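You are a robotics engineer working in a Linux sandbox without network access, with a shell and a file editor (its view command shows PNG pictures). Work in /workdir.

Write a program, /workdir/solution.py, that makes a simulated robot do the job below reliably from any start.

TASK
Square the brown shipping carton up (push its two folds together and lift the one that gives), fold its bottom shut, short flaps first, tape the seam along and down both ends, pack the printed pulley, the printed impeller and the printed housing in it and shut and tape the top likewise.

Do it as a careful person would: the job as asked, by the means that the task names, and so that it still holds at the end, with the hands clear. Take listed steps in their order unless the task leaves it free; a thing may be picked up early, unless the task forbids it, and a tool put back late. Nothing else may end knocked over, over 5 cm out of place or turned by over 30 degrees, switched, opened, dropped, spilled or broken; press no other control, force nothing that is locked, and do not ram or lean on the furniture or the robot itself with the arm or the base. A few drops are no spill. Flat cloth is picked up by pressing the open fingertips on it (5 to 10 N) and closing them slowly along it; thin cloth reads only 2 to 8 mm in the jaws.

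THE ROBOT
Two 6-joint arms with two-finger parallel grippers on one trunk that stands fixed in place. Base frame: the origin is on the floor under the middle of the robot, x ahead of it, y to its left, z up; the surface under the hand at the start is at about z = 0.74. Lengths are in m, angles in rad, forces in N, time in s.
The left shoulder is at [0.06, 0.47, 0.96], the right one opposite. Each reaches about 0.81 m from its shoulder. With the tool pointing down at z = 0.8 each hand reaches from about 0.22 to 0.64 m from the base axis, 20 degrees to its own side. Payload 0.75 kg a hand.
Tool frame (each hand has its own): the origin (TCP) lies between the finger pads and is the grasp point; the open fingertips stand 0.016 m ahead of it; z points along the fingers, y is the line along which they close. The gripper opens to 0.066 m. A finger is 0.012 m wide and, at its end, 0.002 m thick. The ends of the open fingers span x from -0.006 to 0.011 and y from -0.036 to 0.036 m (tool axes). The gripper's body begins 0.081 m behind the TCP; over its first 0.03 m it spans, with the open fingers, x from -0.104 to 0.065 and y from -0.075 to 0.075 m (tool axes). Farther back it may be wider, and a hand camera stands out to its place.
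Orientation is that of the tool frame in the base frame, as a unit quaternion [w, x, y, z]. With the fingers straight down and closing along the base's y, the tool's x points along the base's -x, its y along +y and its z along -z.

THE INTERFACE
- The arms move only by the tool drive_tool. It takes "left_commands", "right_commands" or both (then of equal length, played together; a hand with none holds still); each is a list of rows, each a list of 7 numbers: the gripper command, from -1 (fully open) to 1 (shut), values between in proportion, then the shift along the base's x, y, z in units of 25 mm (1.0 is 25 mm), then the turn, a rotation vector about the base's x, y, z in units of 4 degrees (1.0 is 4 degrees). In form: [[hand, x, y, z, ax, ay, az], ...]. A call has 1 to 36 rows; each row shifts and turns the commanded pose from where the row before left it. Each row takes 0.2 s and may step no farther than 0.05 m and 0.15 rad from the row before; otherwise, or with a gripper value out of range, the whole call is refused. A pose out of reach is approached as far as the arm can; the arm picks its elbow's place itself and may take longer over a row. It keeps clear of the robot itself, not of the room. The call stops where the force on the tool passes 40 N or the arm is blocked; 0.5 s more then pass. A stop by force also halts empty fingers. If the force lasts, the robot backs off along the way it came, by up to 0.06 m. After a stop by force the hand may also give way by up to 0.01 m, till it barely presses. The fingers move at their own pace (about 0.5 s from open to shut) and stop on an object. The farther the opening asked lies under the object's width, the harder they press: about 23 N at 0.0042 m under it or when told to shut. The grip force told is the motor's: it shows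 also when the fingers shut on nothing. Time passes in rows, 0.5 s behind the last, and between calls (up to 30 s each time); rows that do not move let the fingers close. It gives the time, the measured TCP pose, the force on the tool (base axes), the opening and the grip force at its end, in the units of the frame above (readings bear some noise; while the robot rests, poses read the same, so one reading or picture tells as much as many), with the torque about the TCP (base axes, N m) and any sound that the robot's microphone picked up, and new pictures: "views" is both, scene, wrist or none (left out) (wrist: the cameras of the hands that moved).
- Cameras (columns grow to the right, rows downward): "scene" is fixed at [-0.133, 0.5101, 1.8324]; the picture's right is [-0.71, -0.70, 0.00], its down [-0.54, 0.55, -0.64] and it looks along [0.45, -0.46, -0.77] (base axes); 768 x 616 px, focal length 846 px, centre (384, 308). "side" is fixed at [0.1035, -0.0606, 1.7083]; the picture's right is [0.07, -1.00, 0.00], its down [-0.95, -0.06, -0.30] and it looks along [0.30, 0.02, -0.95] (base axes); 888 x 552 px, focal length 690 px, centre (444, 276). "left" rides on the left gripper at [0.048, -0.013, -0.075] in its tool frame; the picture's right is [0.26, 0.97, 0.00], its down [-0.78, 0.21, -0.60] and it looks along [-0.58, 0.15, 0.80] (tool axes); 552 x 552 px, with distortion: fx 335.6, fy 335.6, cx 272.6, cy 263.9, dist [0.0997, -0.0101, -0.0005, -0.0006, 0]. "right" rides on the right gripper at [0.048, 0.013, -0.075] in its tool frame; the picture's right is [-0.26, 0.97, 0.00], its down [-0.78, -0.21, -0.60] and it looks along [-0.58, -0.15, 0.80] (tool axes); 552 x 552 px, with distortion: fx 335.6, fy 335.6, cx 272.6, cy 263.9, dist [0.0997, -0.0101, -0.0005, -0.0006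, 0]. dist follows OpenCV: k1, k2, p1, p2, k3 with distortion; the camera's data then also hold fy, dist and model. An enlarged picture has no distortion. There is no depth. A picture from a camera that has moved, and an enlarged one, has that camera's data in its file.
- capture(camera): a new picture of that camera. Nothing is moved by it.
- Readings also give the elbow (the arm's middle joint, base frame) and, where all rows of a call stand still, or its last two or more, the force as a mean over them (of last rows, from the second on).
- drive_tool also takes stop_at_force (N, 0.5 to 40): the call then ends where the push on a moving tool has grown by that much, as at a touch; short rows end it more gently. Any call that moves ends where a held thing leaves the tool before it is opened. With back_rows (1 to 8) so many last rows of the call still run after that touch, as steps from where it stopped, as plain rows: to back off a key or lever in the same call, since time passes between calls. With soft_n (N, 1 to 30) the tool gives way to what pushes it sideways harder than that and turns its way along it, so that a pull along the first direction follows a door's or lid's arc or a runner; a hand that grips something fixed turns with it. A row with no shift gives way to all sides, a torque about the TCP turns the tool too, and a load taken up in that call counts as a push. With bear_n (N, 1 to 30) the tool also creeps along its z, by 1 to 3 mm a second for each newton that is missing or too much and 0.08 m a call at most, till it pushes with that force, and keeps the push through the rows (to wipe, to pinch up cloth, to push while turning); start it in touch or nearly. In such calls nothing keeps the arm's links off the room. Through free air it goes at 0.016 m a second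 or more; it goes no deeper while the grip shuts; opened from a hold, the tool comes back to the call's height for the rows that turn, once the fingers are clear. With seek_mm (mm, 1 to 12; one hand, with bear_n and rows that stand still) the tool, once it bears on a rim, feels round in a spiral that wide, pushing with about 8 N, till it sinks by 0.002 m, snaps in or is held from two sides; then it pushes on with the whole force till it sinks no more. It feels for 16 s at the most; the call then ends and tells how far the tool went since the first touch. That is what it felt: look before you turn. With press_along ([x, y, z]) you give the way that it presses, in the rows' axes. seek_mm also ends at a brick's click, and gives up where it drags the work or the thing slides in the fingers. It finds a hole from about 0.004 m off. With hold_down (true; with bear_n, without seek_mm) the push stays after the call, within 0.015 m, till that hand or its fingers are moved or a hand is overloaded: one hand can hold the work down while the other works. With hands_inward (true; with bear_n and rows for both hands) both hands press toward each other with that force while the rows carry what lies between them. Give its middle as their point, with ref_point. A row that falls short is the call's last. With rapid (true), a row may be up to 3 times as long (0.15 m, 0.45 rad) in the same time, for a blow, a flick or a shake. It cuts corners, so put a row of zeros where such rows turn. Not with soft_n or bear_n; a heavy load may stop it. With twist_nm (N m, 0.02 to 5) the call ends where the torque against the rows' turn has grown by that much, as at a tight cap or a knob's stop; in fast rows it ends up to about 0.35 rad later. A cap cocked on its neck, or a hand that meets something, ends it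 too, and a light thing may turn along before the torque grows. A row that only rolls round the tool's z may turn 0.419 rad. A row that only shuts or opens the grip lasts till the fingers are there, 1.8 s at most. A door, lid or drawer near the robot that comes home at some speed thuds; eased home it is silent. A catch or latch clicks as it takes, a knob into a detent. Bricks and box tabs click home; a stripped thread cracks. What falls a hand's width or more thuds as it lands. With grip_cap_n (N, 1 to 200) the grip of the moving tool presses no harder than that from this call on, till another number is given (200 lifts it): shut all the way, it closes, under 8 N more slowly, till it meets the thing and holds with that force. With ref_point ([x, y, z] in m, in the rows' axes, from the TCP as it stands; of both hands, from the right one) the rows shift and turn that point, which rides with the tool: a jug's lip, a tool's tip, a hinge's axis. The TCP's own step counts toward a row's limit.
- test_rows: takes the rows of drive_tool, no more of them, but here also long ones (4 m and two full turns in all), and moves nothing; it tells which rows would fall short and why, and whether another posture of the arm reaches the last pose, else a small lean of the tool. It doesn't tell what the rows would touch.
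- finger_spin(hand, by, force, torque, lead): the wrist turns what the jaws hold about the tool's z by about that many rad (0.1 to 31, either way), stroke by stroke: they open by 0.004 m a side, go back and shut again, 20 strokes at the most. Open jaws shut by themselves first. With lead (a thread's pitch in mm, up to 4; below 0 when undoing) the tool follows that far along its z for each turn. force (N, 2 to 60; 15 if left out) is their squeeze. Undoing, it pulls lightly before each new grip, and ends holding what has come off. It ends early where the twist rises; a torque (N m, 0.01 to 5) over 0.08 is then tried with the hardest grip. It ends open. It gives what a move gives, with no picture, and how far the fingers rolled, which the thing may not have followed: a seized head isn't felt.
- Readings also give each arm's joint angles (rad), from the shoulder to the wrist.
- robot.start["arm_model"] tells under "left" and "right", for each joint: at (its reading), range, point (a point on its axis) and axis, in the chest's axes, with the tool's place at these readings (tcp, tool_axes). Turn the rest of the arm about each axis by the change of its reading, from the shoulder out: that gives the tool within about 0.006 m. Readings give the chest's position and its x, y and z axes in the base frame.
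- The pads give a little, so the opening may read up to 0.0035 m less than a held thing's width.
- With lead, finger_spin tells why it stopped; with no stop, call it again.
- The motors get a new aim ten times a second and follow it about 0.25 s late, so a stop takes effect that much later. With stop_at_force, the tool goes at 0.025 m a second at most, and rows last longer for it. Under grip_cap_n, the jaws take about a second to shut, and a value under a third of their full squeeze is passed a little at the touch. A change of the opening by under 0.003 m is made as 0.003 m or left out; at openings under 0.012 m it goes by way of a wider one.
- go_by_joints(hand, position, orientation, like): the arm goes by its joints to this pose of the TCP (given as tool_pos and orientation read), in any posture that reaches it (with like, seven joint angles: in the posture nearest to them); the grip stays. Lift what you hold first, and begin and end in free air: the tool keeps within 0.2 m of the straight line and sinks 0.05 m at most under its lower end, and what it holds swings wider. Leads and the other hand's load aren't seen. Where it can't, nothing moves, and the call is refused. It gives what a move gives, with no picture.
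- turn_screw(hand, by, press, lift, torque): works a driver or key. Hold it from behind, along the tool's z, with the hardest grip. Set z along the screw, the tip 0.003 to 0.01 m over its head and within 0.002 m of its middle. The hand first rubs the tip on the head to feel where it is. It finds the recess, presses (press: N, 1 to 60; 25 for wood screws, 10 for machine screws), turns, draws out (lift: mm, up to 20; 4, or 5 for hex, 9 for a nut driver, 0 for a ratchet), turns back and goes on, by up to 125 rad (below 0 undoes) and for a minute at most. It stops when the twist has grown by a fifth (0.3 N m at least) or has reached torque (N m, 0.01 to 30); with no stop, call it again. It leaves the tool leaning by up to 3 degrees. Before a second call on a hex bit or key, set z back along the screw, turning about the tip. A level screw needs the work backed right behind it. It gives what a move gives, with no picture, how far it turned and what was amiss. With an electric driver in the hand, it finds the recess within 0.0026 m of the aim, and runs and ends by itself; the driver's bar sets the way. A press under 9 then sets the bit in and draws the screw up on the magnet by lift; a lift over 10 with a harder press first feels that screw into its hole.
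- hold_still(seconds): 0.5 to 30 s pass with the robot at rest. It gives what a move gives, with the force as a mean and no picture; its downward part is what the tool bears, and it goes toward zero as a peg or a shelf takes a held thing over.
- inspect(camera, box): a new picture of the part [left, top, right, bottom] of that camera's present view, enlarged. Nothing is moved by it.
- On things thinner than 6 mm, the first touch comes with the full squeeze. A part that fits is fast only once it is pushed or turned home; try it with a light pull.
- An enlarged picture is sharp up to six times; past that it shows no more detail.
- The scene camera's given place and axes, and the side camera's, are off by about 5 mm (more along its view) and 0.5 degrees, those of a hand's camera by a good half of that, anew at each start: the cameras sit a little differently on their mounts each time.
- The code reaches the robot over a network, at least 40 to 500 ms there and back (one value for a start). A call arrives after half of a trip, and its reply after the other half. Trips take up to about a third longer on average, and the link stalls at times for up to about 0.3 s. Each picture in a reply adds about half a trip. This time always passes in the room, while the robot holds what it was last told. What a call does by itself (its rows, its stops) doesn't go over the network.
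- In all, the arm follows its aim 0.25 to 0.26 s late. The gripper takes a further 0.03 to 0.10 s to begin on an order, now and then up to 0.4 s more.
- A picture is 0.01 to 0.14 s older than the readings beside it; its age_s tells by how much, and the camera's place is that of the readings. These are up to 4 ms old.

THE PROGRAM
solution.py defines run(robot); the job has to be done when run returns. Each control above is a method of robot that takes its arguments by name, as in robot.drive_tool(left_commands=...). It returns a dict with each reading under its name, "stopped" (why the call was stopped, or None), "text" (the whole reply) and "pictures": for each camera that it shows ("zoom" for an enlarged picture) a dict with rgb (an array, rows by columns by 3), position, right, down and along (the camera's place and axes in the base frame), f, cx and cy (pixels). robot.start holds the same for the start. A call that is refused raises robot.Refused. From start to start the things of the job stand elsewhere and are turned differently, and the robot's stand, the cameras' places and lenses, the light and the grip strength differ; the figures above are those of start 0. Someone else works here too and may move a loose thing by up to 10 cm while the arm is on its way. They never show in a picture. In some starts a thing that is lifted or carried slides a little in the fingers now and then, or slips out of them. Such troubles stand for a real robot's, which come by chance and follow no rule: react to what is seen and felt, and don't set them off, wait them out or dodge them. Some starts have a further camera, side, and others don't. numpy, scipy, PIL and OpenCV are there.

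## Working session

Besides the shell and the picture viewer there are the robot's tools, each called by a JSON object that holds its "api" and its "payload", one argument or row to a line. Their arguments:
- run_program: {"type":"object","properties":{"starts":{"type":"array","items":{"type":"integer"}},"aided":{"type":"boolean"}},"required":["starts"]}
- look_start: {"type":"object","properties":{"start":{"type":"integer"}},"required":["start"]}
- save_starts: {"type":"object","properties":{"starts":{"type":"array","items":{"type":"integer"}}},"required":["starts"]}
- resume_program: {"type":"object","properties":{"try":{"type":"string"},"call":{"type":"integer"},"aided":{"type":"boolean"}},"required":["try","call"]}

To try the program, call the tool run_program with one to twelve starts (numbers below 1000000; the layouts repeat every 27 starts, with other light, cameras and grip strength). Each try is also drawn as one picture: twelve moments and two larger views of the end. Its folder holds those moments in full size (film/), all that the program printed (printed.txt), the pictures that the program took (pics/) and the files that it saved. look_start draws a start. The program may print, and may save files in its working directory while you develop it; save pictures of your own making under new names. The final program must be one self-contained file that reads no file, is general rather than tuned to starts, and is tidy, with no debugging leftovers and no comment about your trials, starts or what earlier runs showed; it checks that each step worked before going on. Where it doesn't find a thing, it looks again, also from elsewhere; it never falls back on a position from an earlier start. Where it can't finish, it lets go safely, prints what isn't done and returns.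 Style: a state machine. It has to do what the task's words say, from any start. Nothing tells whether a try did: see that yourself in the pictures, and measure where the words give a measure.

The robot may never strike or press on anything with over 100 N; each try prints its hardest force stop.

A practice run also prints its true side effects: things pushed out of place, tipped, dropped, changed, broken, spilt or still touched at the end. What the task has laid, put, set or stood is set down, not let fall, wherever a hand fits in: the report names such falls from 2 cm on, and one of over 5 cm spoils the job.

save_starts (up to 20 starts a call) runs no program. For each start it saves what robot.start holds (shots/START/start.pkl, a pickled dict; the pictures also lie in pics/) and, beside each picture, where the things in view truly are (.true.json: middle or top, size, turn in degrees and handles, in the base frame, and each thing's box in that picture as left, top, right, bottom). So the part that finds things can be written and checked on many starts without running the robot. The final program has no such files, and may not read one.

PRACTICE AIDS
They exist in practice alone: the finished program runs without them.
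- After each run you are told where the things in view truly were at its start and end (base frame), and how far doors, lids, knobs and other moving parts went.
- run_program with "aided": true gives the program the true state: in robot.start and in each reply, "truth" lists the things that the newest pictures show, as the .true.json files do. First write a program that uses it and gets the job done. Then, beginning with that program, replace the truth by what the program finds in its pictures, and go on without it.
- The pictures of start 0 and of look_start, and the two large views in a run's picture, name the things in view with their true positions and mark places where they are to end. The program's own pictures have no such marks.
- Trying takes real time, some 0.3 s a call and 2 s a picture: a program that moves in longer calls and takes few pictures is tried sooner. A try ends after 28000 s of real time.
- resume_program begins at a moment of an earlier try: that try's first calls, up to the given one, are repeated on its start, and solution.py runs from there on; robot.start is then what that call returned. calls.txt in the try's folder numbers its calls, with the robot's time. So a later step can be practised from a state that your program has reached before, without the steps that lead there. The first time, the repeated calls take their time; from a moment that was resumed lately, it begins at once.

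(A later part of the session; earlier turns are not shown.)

```bash
cd /workdir; wc -l src/*.py dev/*.py; cat src/00* src/10_geo.py src/20_arms.py
```

```text
  137 src/10_geo.py
  180 src/20_arms.py
  179 src/30_cams.py
   53 src/40_carton.py
   54 dev/a1.py
   33 dev/a2.py
   13 dev/a3.py
   27 dev/a4.py
   19 dev/a5.py
   10 dev/a6.py
    8 dev/a7.py
    5 dev/a8.py
   68 dev/base.py
   26 dev/cam.py
   11 dev/dbg.py
   28 dev/e1.py
  117 dev/e10.py
   11 dev/e11.py
   22 dev/e12.py
   21 dev/e2.py
   18 dev/e3.py
   18 dev/e4.py
   20 dev/e5.py
   24 dev/e6.py
   26 dev/e7.py
   39 dev/e8.py
   18 dev/e9.py
  112 dev/h.py
   28 dev/kin.py
    4 dev/lib.py
   21 dev/r1.py
    4 dev/t.py
 1354 total
import math

import cv2
import numpy as np
from scipy.optimize import least_squares
from scipy.spatial.transform import Rotation

# ---------------------------------------------------------------- geometry

TABLE = 0.74
TIP = 0.016  # from the grasp point to the fingertips
HANDS = ("left", "right")
SIDE = {"left": 1.0, "right": -1.0}
rad, deg = math.radians, math.degrees


def vec(*a):
    return np.array(a, float)


EX, EY, EZ = np.eye(3)


def norm(v):
    return float(np.linalg.norm(v))


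def unit(v):
    return np.asarray(v, float) / norm(v)


def turn(v):
    """Rotation matrix of a rotation vector."""
    return cv2.Rodrigues(np.asarray(v, float))[0]


def turn_of(R):
    """Rotation vector of a rotation matrix."""
    return Rotation.from_matrix(R).as_rotvec()


def heading(a):
    return vec(math.cos(a), math.sin(a), 0)


def wrap(a, period=2 * math.pi):
    return (a + period / 2) % period - period / 2


def axes(z, x=None, y=None):
    """Tool axes with the fingers along z, and x or y as near as can be to the one given."""
    z = unit(z)
    x = np.cross(y, z) if x is None else np.asarray(x, float)
    x = unit(x - z * (x @ z))
    return np.column_stack([x, np.cross(z, x), z])


def slanted(toward, dip):
    """The direction that points along a level vector and dips by so many degrees."""
    return unit(toward) * math.cos(rad(dip)) - EZ * math.sin(rad(dip))


class Pose:
    """A place and three axes."""

    def __init__(self, p, R):
        self.p, self.R = np.asarray(p, float), np.asarray(R, float)

    def __matmul__(self, other):
        if isinstance(other, Pose):
            return Pose(self.p + self.R @ other.p, self.R @ other.R)
        return self.p + np.asarray(other, float) @ self.R.T

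    def __add__(self, shift):
        return Pose(self.p + shift, self.R)

    def __sub__(self, shift):
        return Pose(self.p - shift, self.R)

    def inverse(self):
        return Pose(-self.R.T @ self.p, self.R.T)

    def about(self, centre, rotvec):
        S = turn(rotvec)
        return Pose(centre + S @ (self.p - centre), S @ self.R)

    def toward(self, other, t):
        return Pose(self.p + t * (other.p - self.p), turn(t * turn_of(other.R @ self.R.T)) @ self.R)

    def apart(self, other):
        return norm(other.p - self.p), norm(turn_of(other.R @ self.R.T))


class Trouble(Exception):
    """A step did not work out."""


# -------------------------------------------------------------- kinematics

SHOULDER = {hand: vec(0.06, 0.47 * SIDE[hand], 0.96) for hand in HANDS}
UPPER_ARM, ELBOW_SET, FOREARM, WRIST = math.hypot(0.3, 0.06), math.atan2(0.06, 0.3), 0.3, 0.2
JOINT_RANGE = np.array([[-3.05, 3.05], [-1.81, 1.22], [0.035, 3.10], [-3.05, 3.05], [-1.83, 2.19], [-3.05, 3.05]])
FLANGE = np.array([[0, 0, 1.0], [0, 1, 0], [-1, 0, 0]])


def links(hand, q):
    """The tool's pose, the elbow and the wrist at these joint angles."""
    s = -SIDE[hand]
    waist = turn(EZ * s * q[0])
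    elbow = SHOULDER[hand] + waist @ turn(EY * (q[1] + ELBOW_SET)) @ EZ * UPPER_ARM
    forearm = waist @ turn(EY * (q[1] + q[2] - math.pi / 2))
    wrist = elbow + forearm @ EX * FOREARM
    tool = forearm @ turn(EX * s * q[3]) @ turn(EY * q[4]) @ turn(EX * s * q[5])
    return Pose(wrist + tool @ EX * WRIST, tool @ FLANGE), elbow, wrist


def forward(hand, q):
    return links(hand, q)[0]


def inverse(hand, pose, margin=0.0):
    """Joint angles for a pose (elbow up, wrist bent forward), or None if out of reach."""
    s = -SIDE[hand]
    d = pose.p - pose.R[:, 2] * WRIST - SHOULDER[hand]
    span, out = norm(d), math.hypot(d[0], d[1])
    c = (UPPER_ARM ** 2 + span ** 2 - FOREARM ** 2) / (2 * UPPER_ARM * span)
    if abs(c) > 1:
        return None
    waist, lean = math.atan2(d[1], d[0]), math.atan2(out, d[2]) - math.acos(c)
    dip = math.atan2(UPPER_ARM * math.cos(lean) - d[2], out - UPPER_ARM * math.sin(lean))
    M = (turn(EZ * waist) @ turn(EY * dip)).T @ pose.R @ FLANGE.T
    q = vec(s * waist, lean - ELBOW_SET, dip - lean + ELBOW_SET + math.pi / 2, s * math.atan2(M[1, 0], -M[2, 0]),
            math.acos(np.clip(M[0, 0], -1, 1)), s * math.atan2(M[0, 1], M[0, 2]))
    inside = (q > JOINT_RANGE[:, 0] + margin).all() and (q < JOINT_RANGE[:, 1] - margin).all()
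    return q if inside and q[4] > margin else None


# -------------------------------------------------------------------- arms

OPEN, SHUT = -1.0, 1.0
ROW_SHIFT, ROW_TURN, ROWS = 0.045, 0.14, 36
DRAG = np.radians([0.2, 0.65, 0.6, 0.2, 0.25, 0.3])  # how far friction keeps each joint behind its command
STIFFNESS = vec(70, 280, 260, 22, 65, 13)  # of the joints, N m a rad
SAG = 9.0  # the arm hangs under its command as if this force pulled at the wrist


def opening(width):
    """The gripper command for this gap between the fingers."""
    return 1 - 2 * min(width / 0.066, 1)


def torques(hand, q, push, contact, weight, centre):
    """The joint torques that hold up the arm and a weight and make the contact point push with this force."""
    def work(q):
        tool, _, wrist = links(hand, q)
        return (tool @ contact) @ push + (tool @ centre)[2] * weight + tool.p[2] + SAG * wrist[2]

    here = work(q)
    return vec(*((work(q + step) - here) / 1e-5 for step in np.eye(6) * 1e-5))


class Arms:
    """Moves the hands to true poses: the joints' zero errors, their give and their friction are made up for."""

    def __init__(self, robot):
        self.robot, self.reading = robot, robot.start
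        self.zero = {hand: np.zeros(6) for hand in HANDS}
        self.grip = {hand: OPEN if self.gap(hand) > 0.06 else SHUT for hand in HANDS}
        self.sent, self.aim, self.lead, self.trim, self.push, self.anchored = {}, {}, {}, {}, {}, {}
        self.contact = {hand: EZ * TIP for hand in HANDS}
        self.load = {hand: (0.0, np.zeros(3)) for hand in HANDS}
        for hand in HANDS:
            self.restart(hand)

    def restart(self, hand):
        """The robot's command has fallen back to about where the hand is."""
        self.sent[hand], self.aim[hand], self.anchored[hand] = self.told_pose(hand), self.joints(hand), False
        self.lead[hand], self.trim[hand], self.push[hand] = np.zeros(6), np.zeros(6), np.zeros(3)

    def command(self, hand):
        """The pose to ask for, so that the joints get to their aim and the hand pushes as it should."""
        q = self.aim[hand]
        give = torques(hand, q, self.push[hand], self.contact[hand], *self.load[hand]) / STIFFNESS
        return forward(hand, q - self.zero[hand] + self.lead[hand] + self.trim[hand] + give)

    def anchor(self, hand, q):
        """Goes to these joint angles by an absolute command, so that later steps count from a known pose."""
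        self.restart(hand)
        self.aim[hand] = q
        pose = self.command(hand)
        x, y, z, w = Rotation.from_matrix(pose.R).as_quat().tolist()
        self.reading = self.robot.go_by_joints(hand=hand, position=pose.p.tolist(), orientation=[w, x, y, z],
                                               like=np.insert(q - self.zero[hand], 2, 0).tolist())
        self.sent[hand], self.anchored[hand] = pose, True
        if self.reading["stopped"]:
            self.restart(hand)

    def set_zero(self, hand, zero):
        self.aim[hand] = self.aim[hand] + zero - self.zero[hand]
        self.zero[hand] = zero

    def told_pose(self, hand):
        w, x, y, z = self.reading[hand + "_orientation"]
        return Pose(self.reading[hand + "_tool_pos"], Rotation.from_quat([x, y, z, w]).as_matrix())

    def told_joints(self, hand):
        return np.delete(np.array(self.reading[hand + "_joint angles"], float), 2)

    def joints(self, hand):
        return self.told_joints(hand) + self.zero[hand]

    def pose(self, hand):
        return forward(hand, self.joints(hand))

    def goal(self, hand):
        return forward(hand, self.aim[hand])

    def miss(self, hand):
        """How far the hand stands from its goal."""
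        return self.pose(hand).p - self.goal(hand).p

    def gap(self, hand):
        return self.reading[hand + "_finger_gap"]

    @staticmethod
    def solve(hand, pose):
        q = inverse(hand, pose)
        if q is None:
            raise Trouble("the %s hand cannot reach %s" % (hand, np.round(pose.p, 3)))
        return q

    def play(self, tracks, push=None, rest=0, **options):
        """Plays lists of joint angles, one a row, while the pushes change to those given. False after a stop."""
        moving = max(len(track) for track in tracks.values())
        ramps = {hand: (push or {}).get(hand, self.push[hand]) for hand in tracks}
        ramps = {hand: ramp if np.ndim(ramp) == 2 else np.linspace(self.push[hand], ramp, moving + 1)[1:]
                 for hand, ramp in ramps.items()}
        for first in range(0, moving + rest, ROWS):
            commands = {}
            for hand, track in tracks.items():
                rows = commands[hand + "_commands"] = []
                for i in range(first, min(moving + rest, first + ROWS)):
                    q = track[min(i, len(track) - 1)]
                    self.lead[hand] = np.clip(self.lead[hand] + 4 * (q - self.aim[hand]), -DRAG, DRAG)
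                    self.trim[hand] = self.trim[hand] * math.exp(-norm(q - self.aim[hand]) / 0.7)
                    self.aim[hand], self.push[hand] = q, ramps[hand][min(i, moving - 1)]
                    was, now = self.sent[hand], self.command(hand)
                    shift, angle = was.apart(now)
                    self.sent[hand] = now = was.toward(now, 1 / max(1, shift / 0.0495, angle / 0.149))
                    rows.append([self.grip[hand], *((now.p - was.p) / 0.025).tolist(),
                                 *(turn_of(now.R @ was.R.T) / rad(4)).tolist()])
            self.reading = self.robot.drive_tool(**commands, **options)
            if self.reading["stopped"]:
                for hand in tracks:
                    self.restart(hand)
                return False
        return True

    def follow(self, paths, step=ROW_SHIFT, twist=ROW_TURN, pushes=None, **options):
        """The hands pass through their lists of poses together, on straight lines, with a push for each pose."""
        last = {hand: self.goal(hand) for hand in paths}
        tracks, ramps = {hand: [] for hand in paths}, {hand: [self.push[hand]] for hand in pushes or ()}
        for i in range(max(len(path) for path in paths.values())):
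            goals = {hand: path[min(i, len(path) - 1)] for hand, path in paths.items()}
            spans = [last[hand].apart(goals[hand]) for hand in paths]
            count = max(1, *(math.ceil(max(shift / step, angle / twist)) for shift, angle in spans))
            for hand in paths:
                tracks[hand] += [self.solve(hand, last[hand].toward(goals[hand], (k + 1) / count)) for k in range(count)]
            for hand, ramp in ramps.items():
                ramp += list(np.linspace(ramp[-1], pushes[hand][i], count + 1)[1:])
            last = goals
        if pushes:
            options["push"] = {hand: ramp[1:] for hand, ramp in ramps.items()}
        return self.play(tracks, **options)

    def move(self, goals, **options):
        return self.follow({hand: [goal] for hand, goal in goals.items()}, **options)

    def shift(self, shifts, **options):
        return self.move({hand: self.goal(hand) + shift for hand, shift in shifts.items()}, **options)

    def swing(self, goals, **options):
        """The hands go to poses, or to joint angles, by their joints."""
        tracks = {}
        for hand, goal in goals.items():
            start, end = self.aim[hand], self.solve(hand, goal) if isinstance(goal, Pose) else goal
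            ts = np.linspace(0, 1, 21)
            poses = [forward(hand, start + t * (end - start)) for t in ts]
            spans = [a.apart(b) for a, b in zip(poses, poses[1:])]
            least = np.abs(end - start).max() / 20 / 0.2 + 1e-6
            cost = np.cumsum([0] + [max(shift / ROW_SHIFT, angle / ROW_TURN, least) for shift, angle in spans])
            marks = np.linspace(0, cost[-1], math.ceil(cost[-1]) + 1)[1:]
            tracks[hand] = [start + t * (end - start) for t in np.interp(marks, cost, ts)]
        return self.play(tracks, **options)

    def press(self, push, rows=4, **options):
        """The hands keep their aims and change how they push."""
        return self.play({hand: [self.aim[hand]] * rows for hand in push}, push=push, **options)

    def set_grip(self, grips, **options):
        self.grip.update(grips)
        return self.play({hand: [self.aim[hand]] * 2 for hand in grips}, **options)

    def settle(self, hands, within=0.0015, tries=3):
        """Corrects what is left of the joints' errors, in free air."""
        for _ in range(tries):
            off = [hand for hand in hands if norm(self.miss(hand)) > within]
            if not off:
                break
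            for hand in off:
                error = self.aim[hand] - self.joints(hand)
                error[np.abs(error) < rad(0.1)] = 0
                self.trim[hand] = self.trim[hand] + error
                self.lead[hand] = np.where(error * self.lead[hand] < 0, 0.5 * DRAG * np.sign(error), self.lead[hand])
            self.play({hand: [self.aim[hand]] for hand in off})

cat: 'src/00*': No such file or directory
```

```bash
cd /workdir; cat src/30_cams.py src/40_carton.py; cat dev/h.py
```

```text
# ----------------------------------------------------------------- cameras


class View:
    """One picture with its camera's lens and true pose."""

    def __init__(self, name, picture, arms):
        self.name, self.rgb = name, np.ascontiguousarray(picture["rgb"])
        self.focal = vec(picture["f"], picture.get("fy") or picture["f"])
        self.centre = vec(picture["cx"], picture["cy"]) - 0.5
        self.dist = np.zeros(5) if picture.get("dist") is None else np.asarray(picture["dist"], float)
        R = np.column_stack([picture[key] for key in ("right", "down", "along")])
        self.pose = self.told = Pose(picture["position"], Rotation.from_matrix(R).as_matrix())
        self.joints = {hand: arms.told_joints(hand) for hand in HANDS}
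        if name in HANDS:
            self.mount = arms.told_pose(name).inverse() @ self.told

    def correct(self, zero, errors):
        """Puts the camera where it truly is, given the joints' zero errors and the mounts' errors."""
        error = errors.get(self.name, np.zeros(6))
        base = self.told
        if self.name in HANDS:
            base = forward(self.name, self.joints[self.name] + zero[self.name]) @ self.mount
        self.pose = base @ Pose(error[:3], turn(error[3:]))

    def bend(self, x, y):
        k1, k2, p1, p2, k3 = self.dist
        r = np.minimum(x * x + y * y, 3.0)
        gain = 1 + r * (k1 + r * (k2 + r * k3))
        return x * gain + 2 * p1 * x * y + p2 * (r + 2 * x * x), y * gain + p1 * (r + 2 * y * y) + 2 * p2 * x * y

    def pixel(self, points):
        """Where points show; those behind the camera land far outside."""
        d = (np.asarray(points, float) - self.pose.p) @ self.pose.R
        depth = np.maximum(d[..., 2], 1e-3)
        px = np.stack(self.bend(d[..., 0] / depth, d[..., 1] / depth), -1) * self.focal + self.centre
        return np.where(d[..., 2:] > 0.01, np.clip(px, -1e4, 1e4), -1e4)

    def ray(self, pixels):
        seen = (np.asarray(pixels, float) - self.centre) / self.focal
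        n = seen.copy()
        for _ in range(8 if self.dist.any() else 0):
            n += seen - np.stack(self.bend(n[..., 0], n[..., 1]), -1)
        return np.concatenate([n, np.ones(n.shape[:-1] + (1,))], -1) @ self.pose.R.T

    def at_height(self, pixels, z):
        d = self.ray(pixels)
        return self.pose.p + d * (z - self.pose.p[2]) / np.minimum(d[..., 2:], -1e-3)

    def sample(self, image, points, blend=cv2.INTER_LINEAR):
        """The image's values at a grid of points; zero outside the picture."""
        px = self.pixel(points).astype(np.float32)
        return cv2.remap(image, px[..., 0], px[..., 1], blend)

    def green(self):
        r, g, b = cv2.split(cv2.GaussianBlur(self.rgb, (0, 0), 0.8).astype(np.float32))
        return (g > 1.1 * r + 3) & (g > 0.93 * b) & (g > 45)


class Map:
    """A grid over the table, rows along x and columns along y."""

    def __init__(self, cell, xs=(0.12, 0.84), ys=(-0.8, 0.7)):
        self.cell, self.corner = cell, vec(xs[0], ys[0])
        self.xy = np.stack(np.meshgrid(np.arange(*xs, cell), np.arange(*ys, cell), indexing="ij"), -1)

    def at(self, z):
        return np.concatenate([self.xy, np.full(self.xy.shape[:2] + (1,), z)], -1)

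    def index(self, point):
        i = np.round((np.asarray(point)[..., :2] - self.corner) / self.cell).astype(int)
        return np.clip(i[..., 0], 0, self.xy.shape[0] - 1), np.clip(i[..., 1], 0, self.xy.shape[1] - 1)


def box_kernel(n):
    return np.ones((n, n), np.uint8)


class Calibration:
    """Finds the joints' zero errors and the cameras' true mounts by matching the table's grain between pictures."""

    GRID = Map(0.00125)
    PATCH = 22

    def __init__(self, views):
        self.views = views
        self.names = sorted({view.name for view in views})
        spread = [[0.02, 0.01, 0.01, 0.05, 0.04, 0.05]] * 2
        spread += [[0.003] * 3 + [0.005] * 3 if name in HANDS else [0.006] * 3 + [0.009] * 3 for name in self.names]
        self.spread = np.concatenate(spread)
        self.values = np.zeros(len(self.spread))
        self.apply(self.values)

    def apply(self, values):
        parts = values.reshape(-1, 6)
        self.zero, self.errors = dict(zip(HANDS, parts)), dict(zip(self.names, parts[2:]))
        for view in self.views:
            view.correct(self.zero, self.errors)

    def grain(self, view):
        """The table's grain as seen from straight above, and where it is seen."""
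        points = self.GRID.at(TABLE)
        green = cv2.morphologyEx(view.green().astype(np.uint8), cv2.MORPH_CLOSE, box_kernel(5))
        seen = view.sample(cv2.erode(green, box_kernel(5)), points, cv2.INTER_NEAREST).astype(np.float32)
        seen *= np.linalg.norm(points - view.pose.p, axis=-1) * 0.45 < view.pose.p[2] - TABLE
        light = view.sample(np.log(cv2.GaussianBlur(view.rgb.sum(-1).astype(np.float32), (0, 0), 0.7) + 20), points)
        fine, coarse = (cv2.GaussianBlur(light * seen, (0, 0), s) / (cv2.GaussianBlur(seen, (0, 0), s) + 1e-3)
                        for s in (0.9, 3.5))
        return np.clip((fine - coarse) * seen, -0.1, 0.1), cv2.blur(seen, (2 * self.PATCH + 1,) * 2)

    def match(self, a, b, reach, stride):
        """Points of the map a and where their grain lies on the map b."""
        (grain_a, cover_a), (grain_b, cover_b) = a, b
        w, pairs = self.PATCH, []
        wide = cv2.copyMakeBorder(grain_b, reach, reach, reach, reach, cv2.BORDER_CONSTANT)
        usable = (cover_a > 0.85) & (cover_b > (0.4 if reach > 20 else 0.8))
        for i, j in np.argwhere(usable[w:-w:stride, w:-w:stride]) * stride + w:
            score = cv2.matchTemplate(wide[i - w:i + w + 2 * reach + 1, j - w:j + w + 2 * reach + 1],
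                                      grain_a[i - w:i + w + 1, j - w:j + w + 1], cv2.TM_CCORR)
            m, n = np.unravel_index(score.argmax(), score.shape)
            if not (0 < m < 2 * reach and 0 < n < 2 * reach):
                continue
            found = wide[i - w + m:i + w + m + 1, j - w + n:j + w + n + 1]
            if score[m, n] > 0.35 * norm(found) * norm(grain_a[i - w:i + w + 1, j - w:j + w + 1]):
                peak = [0.5 * (s[0] - s[2]) / (s[0] - 2 * s[1] + s[2] - 1e-12)
                        for s in (score[m - 1:m + 2, n], score[m, n - 1:n + 2])]
                pairs.append([self.GRID.xy[i, j], self.GRID.xy[i, j] + (vec(m, n) - reach + peak) * self.GRID.cell])
        if len(pairs) < 8:
            return None
        pairs = np.array(pairs)
        _, agree = cv2.estimateAffine2D(pairs[:, 0] * 1000, pairs[:, 1] * 1000, ransacReprojThreshold=4)
        pairs = pairs[agree[:, 0] > 0]
        if len(pairs) < 8 or agree.mean() < 0.25:
            return None
        pairs = pairs[::math.ceil(len(pairs) / 24)]
        return np.concatenate([pairs, np.full((len(pairs), 2, 1), TABLE)], -1)

    def refine(self, reach, stride):
        """One round of matching and fitting. Gives the matched pictures of each camera and the error left."""
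        maps = [self.grain(view) for view in self.views]
        ties = []
        for i, a in enumerate(self.views):
            for j, b in enumerate(self.views[:i]):
                pairs = self.match(maps[i], maps[j], reach, stride)
                if pairs is not None:
                    ties.append((i, a.pixel(pairs[:, 0]), j, b.pixel(pairs[:, 1])))
        if not ties:
            return {}, math.inf
        owner = np.concatenate([np.full(len(tie[1]), tie[k]) for k in (0, 2) for tie in ties])
        pixels = np.concatenate([tie[k] for k in (1, 3) for tie in ties])
        rays = {i: self.views[i].ray(pixels[owner == i]) @ self.views[i].pose.R for i in set(owner)}

        def misfit(values):
            self.apply(values)
            points = np.zeros((len(owner), 2))
            for i, ray in rays.items():
                camera = self.views[i].pose
                d = ray @ camera.R.T
                points[owner == i] = camera.p[:2] + d[:, :2] * (TABLE - camera.p[2]) / d[:, 2:]
            first, second = np.split(points, 2)
            return np.concatenate([(first - second).ravel() / 0.001, values / self.spread])

        fit = least_squares(misfit, self.values, x_scale=self.spread, loss="soft_l1", max_nfev=15)
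        self.values = fit.x
        self.apply(self.values)
        matched = {name: sum(self.views[i].name == name for i in rays) for name in self.names}
        return matched, float(np.median(np.abs(fit.fun[:-len(self.values)]))) * 0.001

    def run(self):
        for reach, stride in ((48, 24), (24, 24), (8, 22), (4, 22)):
            matched, error = self.refine(reach, stride)
        return all(matched.get(hand, 0) >= 4 for hand in HANDS) and error < 0.001


SURVEY = np.radians([[41, 24, 62, -2, 92, -92], [89, 10, 106, -68, 92, -74], [71, -7, 130, -97, 44, -64],
                     [41, 28, 63, 1, 86, 107], [-24, -27, 144, 74, 58, 94], [-44, -44, 155, 68, 78, 24]])
PARK = np.radians([0, -40, 120, 0, 85, 0])


# ------------------------------------------------------------------ carton

LONG, WIDE, FLAP, CARD = 0.22, 0.15, 0.075, 0.0035
WALLS = ("front", "left", "back", "right")
SHORT_WALLS, LONG_WALLS = ("left", "right"), ("front", "back")
CREASE = {"front": 0.0513, "back": 0.0513, "left": 0.0475, "right": 0.0475}  # from a wall's middle to its flaps
TOP, BOTTOM = 1, -1


class Carton:
    """The carton's pose and shape. Its x runs to the left wall, y to the back wall and z to the top flaps.

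    The angle between the front and the left wall is its square; a flap's angle is 0 in line with its wall and
    90 when shut. Both are in degrees.
    """

    def __init__(self, pose, square=90.0, flaps=None):
        self.pose, self.square = pose, square
        self.flaps = dict(flaps or {(wall, end): 0.0 for wall in WALLS for end in (TOP, BOTTOM)})

    def copy(self):
        return Carton(self.pose, self.square, self.flaps)

    def wall(self, name):
        """A wall's middle, its level direction and its outward normal in the carton's axes, and its length."""
        slant = vec(-math.cos(rad(self.square)), math.sin(rad(self.square)), 0)
        sign = 1 if name in ("front", "left") else -1
        if name in LONG_WALLS:
            middle, along, length = -sign * slant * WIDE / 2, sign * EX, LONG
        else:
            middle, along, length = sign * EX * LONG / 2, sign * slant, WIDE
        out = vec(along[1], -along[0], 0)
        return middle + out * CARD / 2, along, out, length

    def hinge(self, name, end):
        """The middle of a flap's crease, its wall's outward normal and the way the unfolded flap points."""
        middle, _, out, _ = self.wall(name)
        return self.pose @ (middle + EZ * end * CREASE[name]), self.pose.R @ out, self.pose.R[:, 2] * end

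    def panels(self):
        """The corners of the walls and flaps."""
        quads = {}
        for name in WALLS:
            middle, along, out, length = self.wall(name)
            side, rise = along * (length + CARD) / 2, EZ * CREASE[name]
            quads[name] = [middle - side - rise, middle + side - rise, middle + side + rise, middle - side + rise]
            for end in (TOP, BOTTOM):
                angle, root, side = rad(self.flaps[name, end]), middle + rise * end, along * (length / 2 - 0.003)
                reach = (EZ * end * math.cos(angle) - out * math.sin(angle)) * FLAP
                quads[name, end] = [root - side, root + side, root + side + reach, root - side + reach]
        return {key: self.pose @ np.array(quad) for key, quad in quads.items()}




# ---- dev harness
import pickle,time,os,base64,zlib,traceback
np.set_printoptions(precision=4,suppress=True,linewidth=190)
TR={}; LOG=[]; RESUME=None
class Proxy:
    def __init__(s,robot,n=0): s._r=robot; s.n=n; s.start=robot.start; s.Refused=robot.Refused; s.arms=None
    def __getattr__(s,k):
        f=getattr(s._r,k)
        def g(**a):
            s.n+=1; r=f(**a)
            if r.get('truth'):
                for t in r['truth']: t['call']=s.n; TR[t['name'].replace('brown shipping ','')]=t
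            if k=='drive_tool' and s.arms is not None:
                LOG.append(dict(n=s.n,opt={x:y for x,y in a.items() if 'commands' not in x},sent={h:(s.arms.sent[h].p,s.arms.sent[h].R) for h in HANDS},aim=dict(s.arms.aim),zero=dict(s.arms.zero),r={x:y for x,y in r.items() if x not in('pictures','truth')}))
            return r
        return g
def freeze(o):
    if isinstance(o,Proxy): return {'__cls__':'Proxy'}
    if isinstance(o,dict): return {k:freeze(v) for k,v in o.items() if k not in('pictures','truth')}
    if isinstance(o,(list,tuple)): return type(o)(freeze(v) for v in o)
    if type(o).__name__=='View': return None
    if type(o).__name__ in globals() and hasattr(o,'__dict__'): return {'__cls__':type(o).__name__,**freeze(o.__dict__)}
    return o
def thaw(o,robot):
    if isinstance(o,dict):
        if o.get('__cls__')=='Proxy': return robot
        if '__cls__' in o:
            c=globals()[o['__cls__']]; x=c.__new__(c); x.__dict__.update({k:thaw(v,robot) for k,v in o.items() if k!='__cls__'}); return x
        return {k:thaw(v,robot) for k,v in o.items()}
    if isinstance(o,(list,tuple)): return type(o)(thaw(v,robot) for v in o)
    return o
def ck(J,name): pickle.dump((J.robot.n,name,freeze(J)),open('ck_%03d_%s.pkl'%(J.robot.n,name),'wb'))
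def tr(J,tag='',cam='side',quiet=False):
    r=J.robot.capture(camera=cam); c=TR.get('carton')
    if not quiet: print(tag,'#%d'%J.robot.n,'| C',c and (c['centre'],c['yaw'],c['tilt']),' '.join(sorted(''.join(w[0] for w in k.split()[1:3])+'=%g'%v['now'] for k,v in TR.items() if 'now' in v and v['call']==J.robot.n and abs(v['now'])>.4 and 'back wall' not in k)))
    return r
def show(J,tag='',hands=HANDS):
    a=J.arms
    print(tag,'#%d t=%.0f'%(J.robot.n,a.reading['clock']),*['%s p%s miss%s F%s'%(h[0],np.round(a.pose(h).p,3),np.round(a.miss(h)*1e3).astype(int),np.round(a.reading[h+'_ft_force']).astype(int)) for h in hands],a.reading['stopped'] or '')
class Bag: pass
def run_steps(robot,steps):
    robot=Proxy(robot); names=[s.__name__ for s in steps]; i=0
    if RESUME:
        robot.n,name,J=pickle.loads(zlib.decompress(base64.b64decode(RESUME))); J=thaw(J,robot); A=Arms(robot); A.__dict__.update(J.arms.__dict__); J.arms=A; i=names.index(name)+1
    else:
        J=Bag(); J.robot=robot; J.arms=Arms(robot)
    robot.arms=J.arms
    try:
        for s in steps[i:]:
            s(J); ck(J,s.__name__)
    except Exception: traceback.print_exc(file=__import__('sys').stdout)
    pickle.dump(LOG,open('log.pkl','wb'))
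def calibrate(J):
    arms=J.arms; views=[]
    for k in range(6):
        arms.swing({'left':SURVEY[(k+3)%6],'right':SURVEY[k]},rest=1,views='wrist')
        views+=[View(h,arms.reading['pictures'][h],arms) for h in HANDS]
    arms.swing({h:PARK for h in HANDS})
    views+=[View(c,J.robot.capture(camera=c)['pictures'][c],arms) for c in('scene','side')]
    cal=Calibration(views); print('cal',cal.run(),np.degrees(cal.zero['left']).round(2),np.degrees(cal.zero['right']).round(2)); J.errors=cal.errors
    for h in HANDS: arms.set_zero(h,cal.zero[h])
def truth_carton(since,old=None):
    C=old.copy() if old else Carton(Pose(np.zeros(3),np.eye(3))); C.pose=Pose(np.zeros(3),np.eye(3)); pts={}
    for k,t in TR.items():
        w=k.split()
        if w[0]!='carton' or t['call']<since or 'centre' not in t: continue
        if len(w)==1: pts['front']=t['centre']
        elif w[2]=='wall': pts[w[1]]=t['centre']; C.square=180-t['now'] if w[1]=='back' else t['now']
        else: key=(w[1],TOP if w[2]=='top' else BOTTOM); pts[key]=t['centre']; C.flaps[key]=t['now']
    Q=C.panels(); a=np.array([Q[k].mean(0) for k in pts]); b=np.array([pts[k] for k in pts])
    if len(a)<3 or np.linalg.svd(a-a.mean(0))[1][1]<.01: return None
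    R=Rotation.align_vectors(b-b.mean(0),a-a.mean(0))[0].as_matrix(); C.pose=Pose(b.mean(0)-R@a.mean(0),R); C.res=np.abs(C.pose@a-b).max()
    return C
def cs(C):
    return 'C%s x%s z%s sq=%.0f bot(f,l,b,r)=%s top=%s'%(C.pose.p.round(3),C.pose.R[:,0].round(2),C.pose.R[:,2].round(2),C.square,[round(C.flaps[w,BOTTOM]) for w in WALLS],[round(C.flaps[w,TOP]) for w in WALLS])
def tr(J,tag='',cams=('side',),quiet=False):
    n=J.robot.n+1
    for cam in cams: J.robot.capture(camera=cam)
    C=truth_carton(n,getattr(J,'C',None))
    if C is None: J.robot.capture(camera='scene'); C=truth_carton(n,getattr(J,'C',None))
    if C: J.C=C
    if not quiet: print(tag,'#%d'%J.robot.n,cs(C)+(' RES %.3f'%C.res if C.res>.002 else '') if C else 'not seen')
    return J.C
LOOKAT={h:Pose(vec(.34,.30*SIDE[h],1.03),axes(slanted(-SIDE[h]*EY,80),x=-EZ)) for h in HANDS}
def park(J,hands=HANDS):
    A=J.arms; A.swing({h:LOOKAT[h] for h in hands})
    for h in hands:
        if not A.anchored[h]: A.anchor(h,A.solve(h,LOOKAT[h]))
def look(J,tag,cams=('side','scene','left','right')):
    park(J); n=J.robot.n+1; V=[]
    for c in cams:
        v=View(c,J.robot.capture(camera=c)['pictures'][c],J.arms); v.correct(J.arms.zero,J.errors); V.append({k:(x.__dict__ if isinstance(x,Pose) else x) for k,x in v.__dict__.items()})
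    C=truth_carton(n,getattr(J,'C',None)); assert C,'not seen'
    J.C=C; print(tag,'#%d'%J.robot.n,cs(C))
    pickle.dump((tag,V,freeze(C),dict(TR),freeze({h:J.arms.pose(h) for h in HANDS})),open('look_%03d.pkl'%J.robot.n,'wb'))
    return C
def ring(c,r,z): return np.array([[c[0]+r*math.cos(t),c[1]+r*math.sin(t),z] for t in np.linspace(0,2*math.pi,25)])
def gun_lines(G):
    L=[ring((.0355,.009),.054,z) for z in(.004,.053)]+[ring((.142,-.051),.012,z) for z in(.004,.053)]+[np.array([[.1295,-.0255,.004],[.1295,-.0255,.053]]),np.array([[-.153,-.0185,.029],[-.033,-.0185,.029]])]
    return [G@l for l in L]
def snap(J,cam,at=None,size=.12,lines=()):
    v=View(cam,J.robot.capture(camera=cam)['pictures'][cam],J.arms) if cam in HANDS or cam not in J.__dict__.setdefault('fixed',{}) or J.fixed[cam] is None else J.fixed[cam]
    v.correct(J.arms.zero,J.errors)
    if cam not in HANDS: J.fixed[cam]=v
    im=v.rgb.copy(); px=v.pixel
    if at is not None:
        H,W=im.shape[:2]; c=v.pixel(at); r=size*v.focal[0]/norm(at-v.pose.p); b=np.clip([c[0]-r,c[1]-r,c[0]+r,c[1]+r],0,[W,H,W,H]).astype(int)
        z=View('zoom',J.robot.inspect(camera=cam,box=b.tolist())['pictures']['zoom'],J.arms); z.pose=(v.pose@v.told.inverse())@z.told; im=z.rgb.copy(); px=z.pixel
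    for l in lines: cv2.polylines(im,[px(l).round().astype(np.int32)],False,(255,0,255),1,cv2.LINE_AA)
    cv2.imwrite('ov_%03d.png'%J.robot.n,im[...,::-1])
```

```bash
cd /workdir; cat dev/e10.py dev/e12.py; cat dev/mk.sh dev/p.sh dev/lib.py
```

```text
def flat(J):
    c=J.C.panels()['front'].mean(0); return vec(*c[:2],TABLE),unit(J.C.pose.R[:,0]*vec(1,1,0))
def tipat(R,p,corner=vec(0,0,0)): return Pose(p-R@(corner+EZ*TIP),R)
NONE={h:np.zeros(3) for h in HANDS}
def grasps(hand,p,yaw=None):
    out=[]
    for dip in(90,80,70,60,50):
        for t in(np.radians(np.arange(0,360,15)) if yaw is None else(yaw,yaw+math.pi)):
            for sg in(1,-1):
                if dip<80 and sg<0: continue
                R=axes(slanted(heading(t),dip),y=sg*np.cross(EZ,heading(t))); P=Pose(p,R)
                if dip<80 and R[2,0]>0: R=axes(slanted(heading(t),dip),y=-sg*np.cross(EZ,heading(t))); P=Pose(p,R)
                q=inverse(hand,P,.1)
                if q is not None and inverse(hand,P+EZ*.08,.05) is not None: out.append(((90-dip)*.03+abs(q[5])*.3+abs(q[3])*.3,P))
    return [P for _,P in sorted(out,key=lambda x:x[0])]
def clear(J):
    A=J.arms; look(J,'start')
    for name,to in(('printed pulley',vec(.31,.42,0)),('printed housing',vec(.33,.52,0))):
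        p=vec(*TR[name]['centre'][:2],TABLE+.022); P=grasps('left',p,rad(TR[name]['yaw']) if 'housing' in name else None)[0]
        A.swing({'left':P+EZ*.08}); A.move({'left':P+EZ*.035}); A.settle(['left']); A.move({'left':P},step=.015); show(J,'at',['left'])
        A.set_grip({'left':SHUT}); print('gap',A.gap('left')); A.shift({'left':EZ*.1}); Q=Pose(to+EZ*p[2],axes(slanted(EX,deg(math.asin(-P.R[2,2]))),y=P.R[:,1]*0+EY))
        A.swing({'left':Q+EZ*.1}); A.move({'left':Q+EZ*.002},step=.025); A.set_grip({'left':OPEN}); A.shift({'left':EZ*.1})
def drag(J):
    A=J.arms; c,a=flat(J)
    R=axes(slanted(vec(.5,1,0),75),y=vec(1,-.5,0))
    p=c-a*.07+EZ*.009
    A.swing({'right':tipat(R,p+EZ*.04)}); A.move({'right':tipat(R,p)},step=.01); A.press({'right':-EZ*10})
    A.move({'right':tipat(R,vec(.385,-.035,p[2]))},step=.015); A.press(NONE)
    A.shift({'right':vec(0,0,.06)},step=.02); pass
def stage1(J):
    A=J.arms; look(J,'flat'); c,a=flat(J)
    def tips(th,d=0,z=0):
        lean=min(th,82); lift=rad(th-lean); B=c-a*.11+EZ*z
        return B+a*(.22*math.cos(lift)+.0035+d)+EZ*(.0013+.22*math.sin(lift)), B-a*(.153*math.cos(rad(lean))+d)+EZ*(.0018+.153*math.sin(rad(lean)))
    def at(th,d=0,z=0):
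        l,r=tips(th,d,z)
        RL=axes(slanted(-a,np.interp(th,[82,100],[47,20])),x=-EX); RR=axes(slanted(a,np.interp(th,[15,85,135],[53,40,25])),x=-EZ)
        return {'left':tipat(RL,l),'right':tipat(RR,r,vec(-.006,0,0))}
    def go(t0,t1,f,step=4):
        ts=np.linspace(t0,t1,math.ceil(abs(t1-t0)/step)+1)[1:]; l,r=tips(t1); u=unit(l-r)
        A.follow({h:[at(t)[h] for t in ts] for h in HANDS},push={'left':-u*f if t1>82 else -a*f-EZ*4,'right':u*f})
    A.grip.update(left=SHUT,right=OPEN)
    A.swing(at(2,.01,.08)); A.move(at(2,.01,.012),step=.025); A.settle(HANDS)
    A.move(at(2,.01),step=.004); A.move(at(2),step=.004,push={'left':-EZ*3,'right':-EZ*3}); A.press({'left':-a*16-EZ*4,'right':a*16-EZ*6}); show(J,'16N')
    go(2,14,16,2); show(J,'14')
    go(14,30,9); go(30,80,6); show(J,'80'); assert tr(J).square>60
    for t0,t1,f in((80,96,7),(96,112,7),(112,135,8),(135,110,4),(110,84,1)):
        go(t0,t1,f); show(J,str(t1)); tr(J)
    A.press(NONE); A.move(at(82,.03,.03),step=.015); assert look(J,'free').square>70
def stand(J):
    A=J.arms; C=J.C; a=unit(C.pose.R[:,0]*vec(1,1,0)); m=C.pose.p+EZ*.005
    def at(F,d,dip=0): return {h:F@tipat(axes(slanted(-SIDE[h]*EY,dip),x=-EZ),SIDE[h]*EY*(.1135+d)) for h in HANDS}
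    F=Pose(m,np.column_stack([np.cross(a,EZ),a,EZ]))
    A.swing(at(F+EZ*.1,.03,10)); A.move(at(F,.02,10)); A.move(at(F,0,10),step=.008); A.press({h:-SIDE[h]*a*9 for h in HANDS}); show(J,'clamped'); tr(J)
    G=Pose(vec(.385,0,TABLE+.175),np.eye(3)); H=Pose(G.p,turn(EY*math.pi/2))
    A.move(at(F+EZ*.05,0,5),step=.02); A.move(at(G,0),step=.02,push={h:-SIDE[h]*EY*9 for h in HANDS}); A.move(at(H,0),twist=.1); show(J,'rolled'); tr(J)
    H=Pose(vec(.385,0,TABLE+.1265),H.R); A.move(at(H,0),step=.012); show(J,'down'); A.press(NONE); A.move(at(H,.03),step=.015); A.move(at(H+EZ*.12,.05)); assert look(J,'stands').pose.R[2,2]<-.9
def flapdirs(o,ph): return EZ*math.cos(rad(ph))-o*math.sin(rad(ph)), o*math.cos(rad(ph))+EZ*math.sin(rad(ph))
def short(J):
    A=J.arms; C=J.C; A.grip.update(left=OPEN,right=OPEN); H=dict(zip(HANDS,ends(C,SHORT_WALLS,BOTTOM,lambda h:-h[0][1])))
    def at(h,ph,gap=0,r=None):
        r=r or np.interp(ph,[50,90,150],[.062,.05,.046]); p,o,u=H[h]; o=unit(o*vec(1,1,0)); d,n=flapdirs(o,ph)
        R=axes(slanted(-o,np.interp(ph,[0,60,120,155],[55,69,69,80])),x=-np.cross(o,EZ)*SIDE[h]); s=np.sign(-R[:,1]@o)
        return tipat(R,p+d*r+n*(CARD/2+gap),vec(0,s*.034,0)),-n*.33/r*np.interp(ph,[0,50],[.5,1])
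    def go(a,b,k=1,gap=0):
        ts=np.linspace(a,b,math.ceil(abs(b-a)/5)+1)
        A.follow({h:[at(h,t,gap)[0] for t in ts] for h in HANDS},pushes={h:[at(h,t)[1]*k for t in ts] for h in HANDS}); show(J,str(b)); tr(J)
        assert J.C.pose.R[2,2]<-.95 and J.C.square>65 and not A.reading['stopped']
    for h in HANDS: A.contact[h]=at(h,90)[0].inverse()@(H[h][0]-unit(H[h][1])*.05)
    A.swing({h:at(h,0,.05)[0]+EZ*.03 for h in HANDS}); A.move({h:at(h,0,.012)[0] for h in HANDS}); A.settle(HANDS); A.move({h:at(h,0)[0] for h in HANDS},step=.006)
    for a,b in((0,45),(45,100),(100,153)): go(a,b)
    go(148,75,0)
    for h in HANDS: A.contact[h]=EZ*TIP
    A.shift({h:EZ*.1+H[h][1]*.04 for h in HANDS}); look(J,'free')
def ends(C,walls,end,key): return sorted((C.hinge(w,end) for w in walls),key=key)
def yaw(J):
    A=J.arms; C=J.C; p,o,u=ends(C,LONG_WALLS,BOTTOM,lambda h:-h[0][0])[0]; al=np.cross(EZ,o)
    P=Pose(p+EZ*.06-al*.03,axes(slanted(al,60),x=-EZ)); A.grip['right']=opening(.04)
    A.swing({'right':P+EZ*.07}); A.move({'right':P},step=.02); A.set_grip({'right':SHUT}); print('gap',A.gap('right'))
    ang=-math.pi/2-math.atan2(o[1],o[0]); d=(vec(.385,-.03,0)-C.pose.p)*vec(1,1,0)
    A.follow({'right':[P.about(C.pose.p,EZ*ang*t)+d*t for t in np.linspace(0,1,20)]}); show(J,'turned',['right'])
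    A.set_grip({'right':opening(.04)}); A.shift({'right':EZ*.06}); look(J,'yawed')
def long(J):
    A=J.arms; C=J.C; A.grip.update(left=opening(.036),right=SHUT); H=dict(zip(HANDS,ends(C,LONG_WALLS,BOTTOM,lambda h:-h[0][1])))
    def at(h,ph,gap=0):
        p,o,u=H[h]; o=unit(o*vec(1,1,0)); al=SIDE[h]*np.cross(o,EZ)
        if h=='right': ph=np.interp(ph,[0,30,70],[0,30,90])
        d,n=flapdirs(o,ph); r=.058
        if h=='right': R=axes(slanted(-o,22),x=-EZ); k=vec(-.006*np.sign(R[:,0]@n),0,0)
        else:
            R=Pose(p,axes(slanted(-o,50),x=-al)).toward(Pose(p,axes(slanted(al,55),x=-EZ)),np.interp(ph,[10,80],[0,1])).R
            k=vec(np.interp(ph,[10,40],[0,.006]),.019*np.sign(R[:,1]@o),0)
        return tipat(R,p-al*(np.interp(ph,[10,40],[.024,.03]) if h=='left' else .008)+d*r+n*(CARD/2+gap),k),-n*.4/r
    def go(a,b):
        ts=np.linspace(a,b,math.ceil(abs(b-a)/5)+1)
        A.follow({h:[at(h,t)[0] for t in ts] for h in HANDS},pushes={h:[at(h,t)[1] for t in ts] for h in HANDS}); show(J,str(b)); tr(J)
        assert J.C.pose.R[2,2]<-.95 and J.C.square>65 and not A.reading['stopped']
    A.swing({h:at(h,0,.05)[0]+EZ*.03 for h in HANDS}); A.move({h:at(h,0,.012)[0] for h in HANDS}); A.settle(HANDS); A.move({h:at(h,0)[0] for h in HANDS},step=.006)
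    for a,b in((0,35),(35,70),(70,90)): go(a,b)
    A.press({'left':-EZ*16,'right':EZ*0}); A.shift({'right':vec(0,-.08,.06)}); show(J,'right off'); tr(J)
ROLLER=vec(.142,-.051,.028); TEETH=vec(.1295,-.0255,.028)
def gs(J):
    g=TR.get('blue tape gun'); return g and ('gun',g['call'],[g[k] for k in g if k in('centre','yaw','tilt')],(J.arms.pose('right')@J.hold.inverse()@vec(0,0,.029)).round(3))
def take(J):
    A=J.arms; A.grip['right']=OPEN; A.swing({'right':Pose(vec(.38,-.46,.98),axes(-EZ,y=EY))}); g=dict(centre=[.424,-.485],yaw=8)
    J.home=Pose(vec(*g['centre'][:2],TABLE),turn(EZ*rad(g['yaw']))); J.hold=Pose(vec(-.05,-.0185,.025),axes(-EZ,y=EY)); P=J.home@J.hold
    A.grip['right']=opening(.05); A.swing({'right':P+EZ*.1}); A.move({'right':P+EZ*.04}); A.settle(['right']); A.move({'right':P},step=.015); show(J,'at',['right'])
    A.set_grip({'right':SHUT},views='wrist'); print('gap',A.gap('right')); A.shift({'right':EZ*.12},step=.02,rest=3,views='wrist'); show(J,'lifted',['right']); print(A.reading['right_moment'],gs(J),A.gap('right'))
def gun_at(J,p,al,fwd=EX):
    u=-EZ*math.cos(rad(al))-fwd*math.sin(rad(al)); v=fwd*math.cos(rad(al))-EZ*math.sin(rad(al)); R=np.column_stack([u,v,np.cross(u,v)])
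    return Pose(p-R@ROLLER,R)@J.hold
def ready(J):
    A=J.arms; C=J.C; J.fwd=f=unit(C.pose.R[:,0]*vec(1,1,0)*np.sign(C.pose.R[0,0])); J.top=T=C.pose.p+EZ*(.0513+CARD/2)
    A.load['right']=(3.0,J.hold.inverse()@vec(.02,-.005,.025)); A.contact['right']=J.hold.inverse()@ROLLER
    A.swing({'right':gun_at(J,vec(.47,-.28,.92),-15)}); A.move({'right':gun_at(J,T+f*.15+EZ*.01-EY*.12,-15,f)})
    A.move({'right':gun_at(J,T+f*.145-EZ*.05,-15,f)}); A.settle(['right']); show(J,'ready'); J.robot.capture(camera='right'); J.robot.capture(camera='scene'); tr(J); print(A.reading['right_moment'],gs(J),A.gap('right'))
def run(robot): run_steps(robot,[calibrate,clear,drag,stage1,stand,short,yaw,long,take,ready])
def gun(J): return J.arms.pose('right')@J.hold.inverse()
def rep(J,tag,cam='side',size=.14):
    A=J.arms; G=gun(J); r=G@ROLLER; d=r-J.top; f=J.fwd
    snap(J,cam,r+EZ*.03,size,gun_lines(G)); g=TR.get('blue tape gun'); C=truth_carton(J.robot.n,J.C); J.C=C or J.C
    print(tag,'#%d'%J.robot.n,'roller',(vec(d@f,d@np.cross(EZ,f),d[2])*1e3).round().astype(int),'al %.0f'%deg(math.atan2(-G.R[:,0]@f,-G.R[2,0])),'F',np.round(A.reading['right_ft_force']).astype(int),A.reading['right_moment'],'gap',A.gap('right'),g and g['call']==J.robot.n and (g['yaw'],g['tilt']),C and (C.pose.p.round(3),[round(C.flaps[w,BOTTOM]) for w in LONG_WALLS]),A.reading['stopped'] or '',A.reading.get('sound') or '')
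def track(J,pts,step=.012):
    A=J.arms; f=J.fwd
    A.follow({'right':[gun_at(J,J.top+f*x+EZ*z,al,f) for x,z,al,fx,fz in pts]},pushes={'right':[f*fx+EZ*fz for x,z,al,fx,fz in pts]},step=step,twist=.08)
END=.1135; RR=.012
def ready2(J):
    A=J.arms; f=J.fwd; A.shift({'right':EZ*.1+f*.01})
    J.hold=Pose(vec(-.0567,-.0185,.0228),axes(slanted(EX,52),y=EY)); A.load['right']=(3.5,J.hold.inverse()@vec(.02,-.005,.025)); A.contact['right']=J.hold.inverse()@ROLLER
    A.move({'right':gun_at(J,J.top+f*.15+EZ*.03,-15,f)}); track(J,[(.145,-.05,-15,0,0)]); A.settle(['right']); rep(J,'ready'); rep(J,'ready','scene')
def tape1(J):
    A=J.arms
    track(J,[(END+RR,-.05,-15,0,0),(END+RR,-.05,-15,-3,0)],.006); rep(J,'on wall','scene')
    track(J,[(END+RR,0,-15,-3,0)]+[(END+RR*math.cos(t),RR*math.sin(t),-15,-3*math.cos(t),-5*math.sin(t)) for t in np.radians([30,60,90])]+[(.08,RR,-10,0,-10)]); rep(J,'on top','scene'); rep(J,'on top')
def tape2(J):
    A=J.arms; L=A.goal('left'); A.press({'left':EZ*0}); A.move({'left':L+vec(-.03,.03,.05)}); A.swing({'left':LOOKAT['left']}); rep(J,'left off','left',.1)
    track(J,[(0,RR,-5,0,-10)]); rep(J,'middle','left',.1)
    track(J,[(-.09,RR,-5,0,-10)]); rep(J,'end','left',.14)
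def run(robot): run_steps(robot,[ready,ready2,tape1,tape2])
#!/bin/bash
# usage: dev/mk.sh [-r checkpoint.pkl] files...
cd /workdir; R=""
if [ "$1" = "-r" ]; then R=$2; shift 2; fi
cat "$@" > solution.py
if [ -n "$R" ]; then python - "$R" >> solution.py <<'P'
import sys,zlib,base64
print("\nRESUME=%r"%base64.b64encode(zlib.compress(open(sys.argv[1],'rb').read())).decode())
P
fi
python -m py_compile solution.py
#!/bin/bash
# print the newest run's output compactly
d=$(ls -d /workdir/runs/* | tail -1); [ -n "$3" ] && d=$(ls -d /workdir/runs/$3*); echo $d $(date +%H:%M) $(cd $d; ls ck_* 2>/dev/null)
sed 's/np.float64//g; s/ top=\[0, 0, 0, 0\]//; s/bot(f,l,b,r)=\[0, 0, 0, 0\]//; s/(f,l,b,r)//; s/  */ /g; s/\[ /[/g; s/ \]/]/g; s/0\././g' $d/printed.txt | sed -n "${1:-1},${2:-60}p"
import pickle,sys,glob,json,os
for f in sorted(glob.glob('/workdir/src/*.py')): exec(open(f).read())
from PIL import Image
np.set_printoptions(precision=3,suppress=True,linewidth=190)
```

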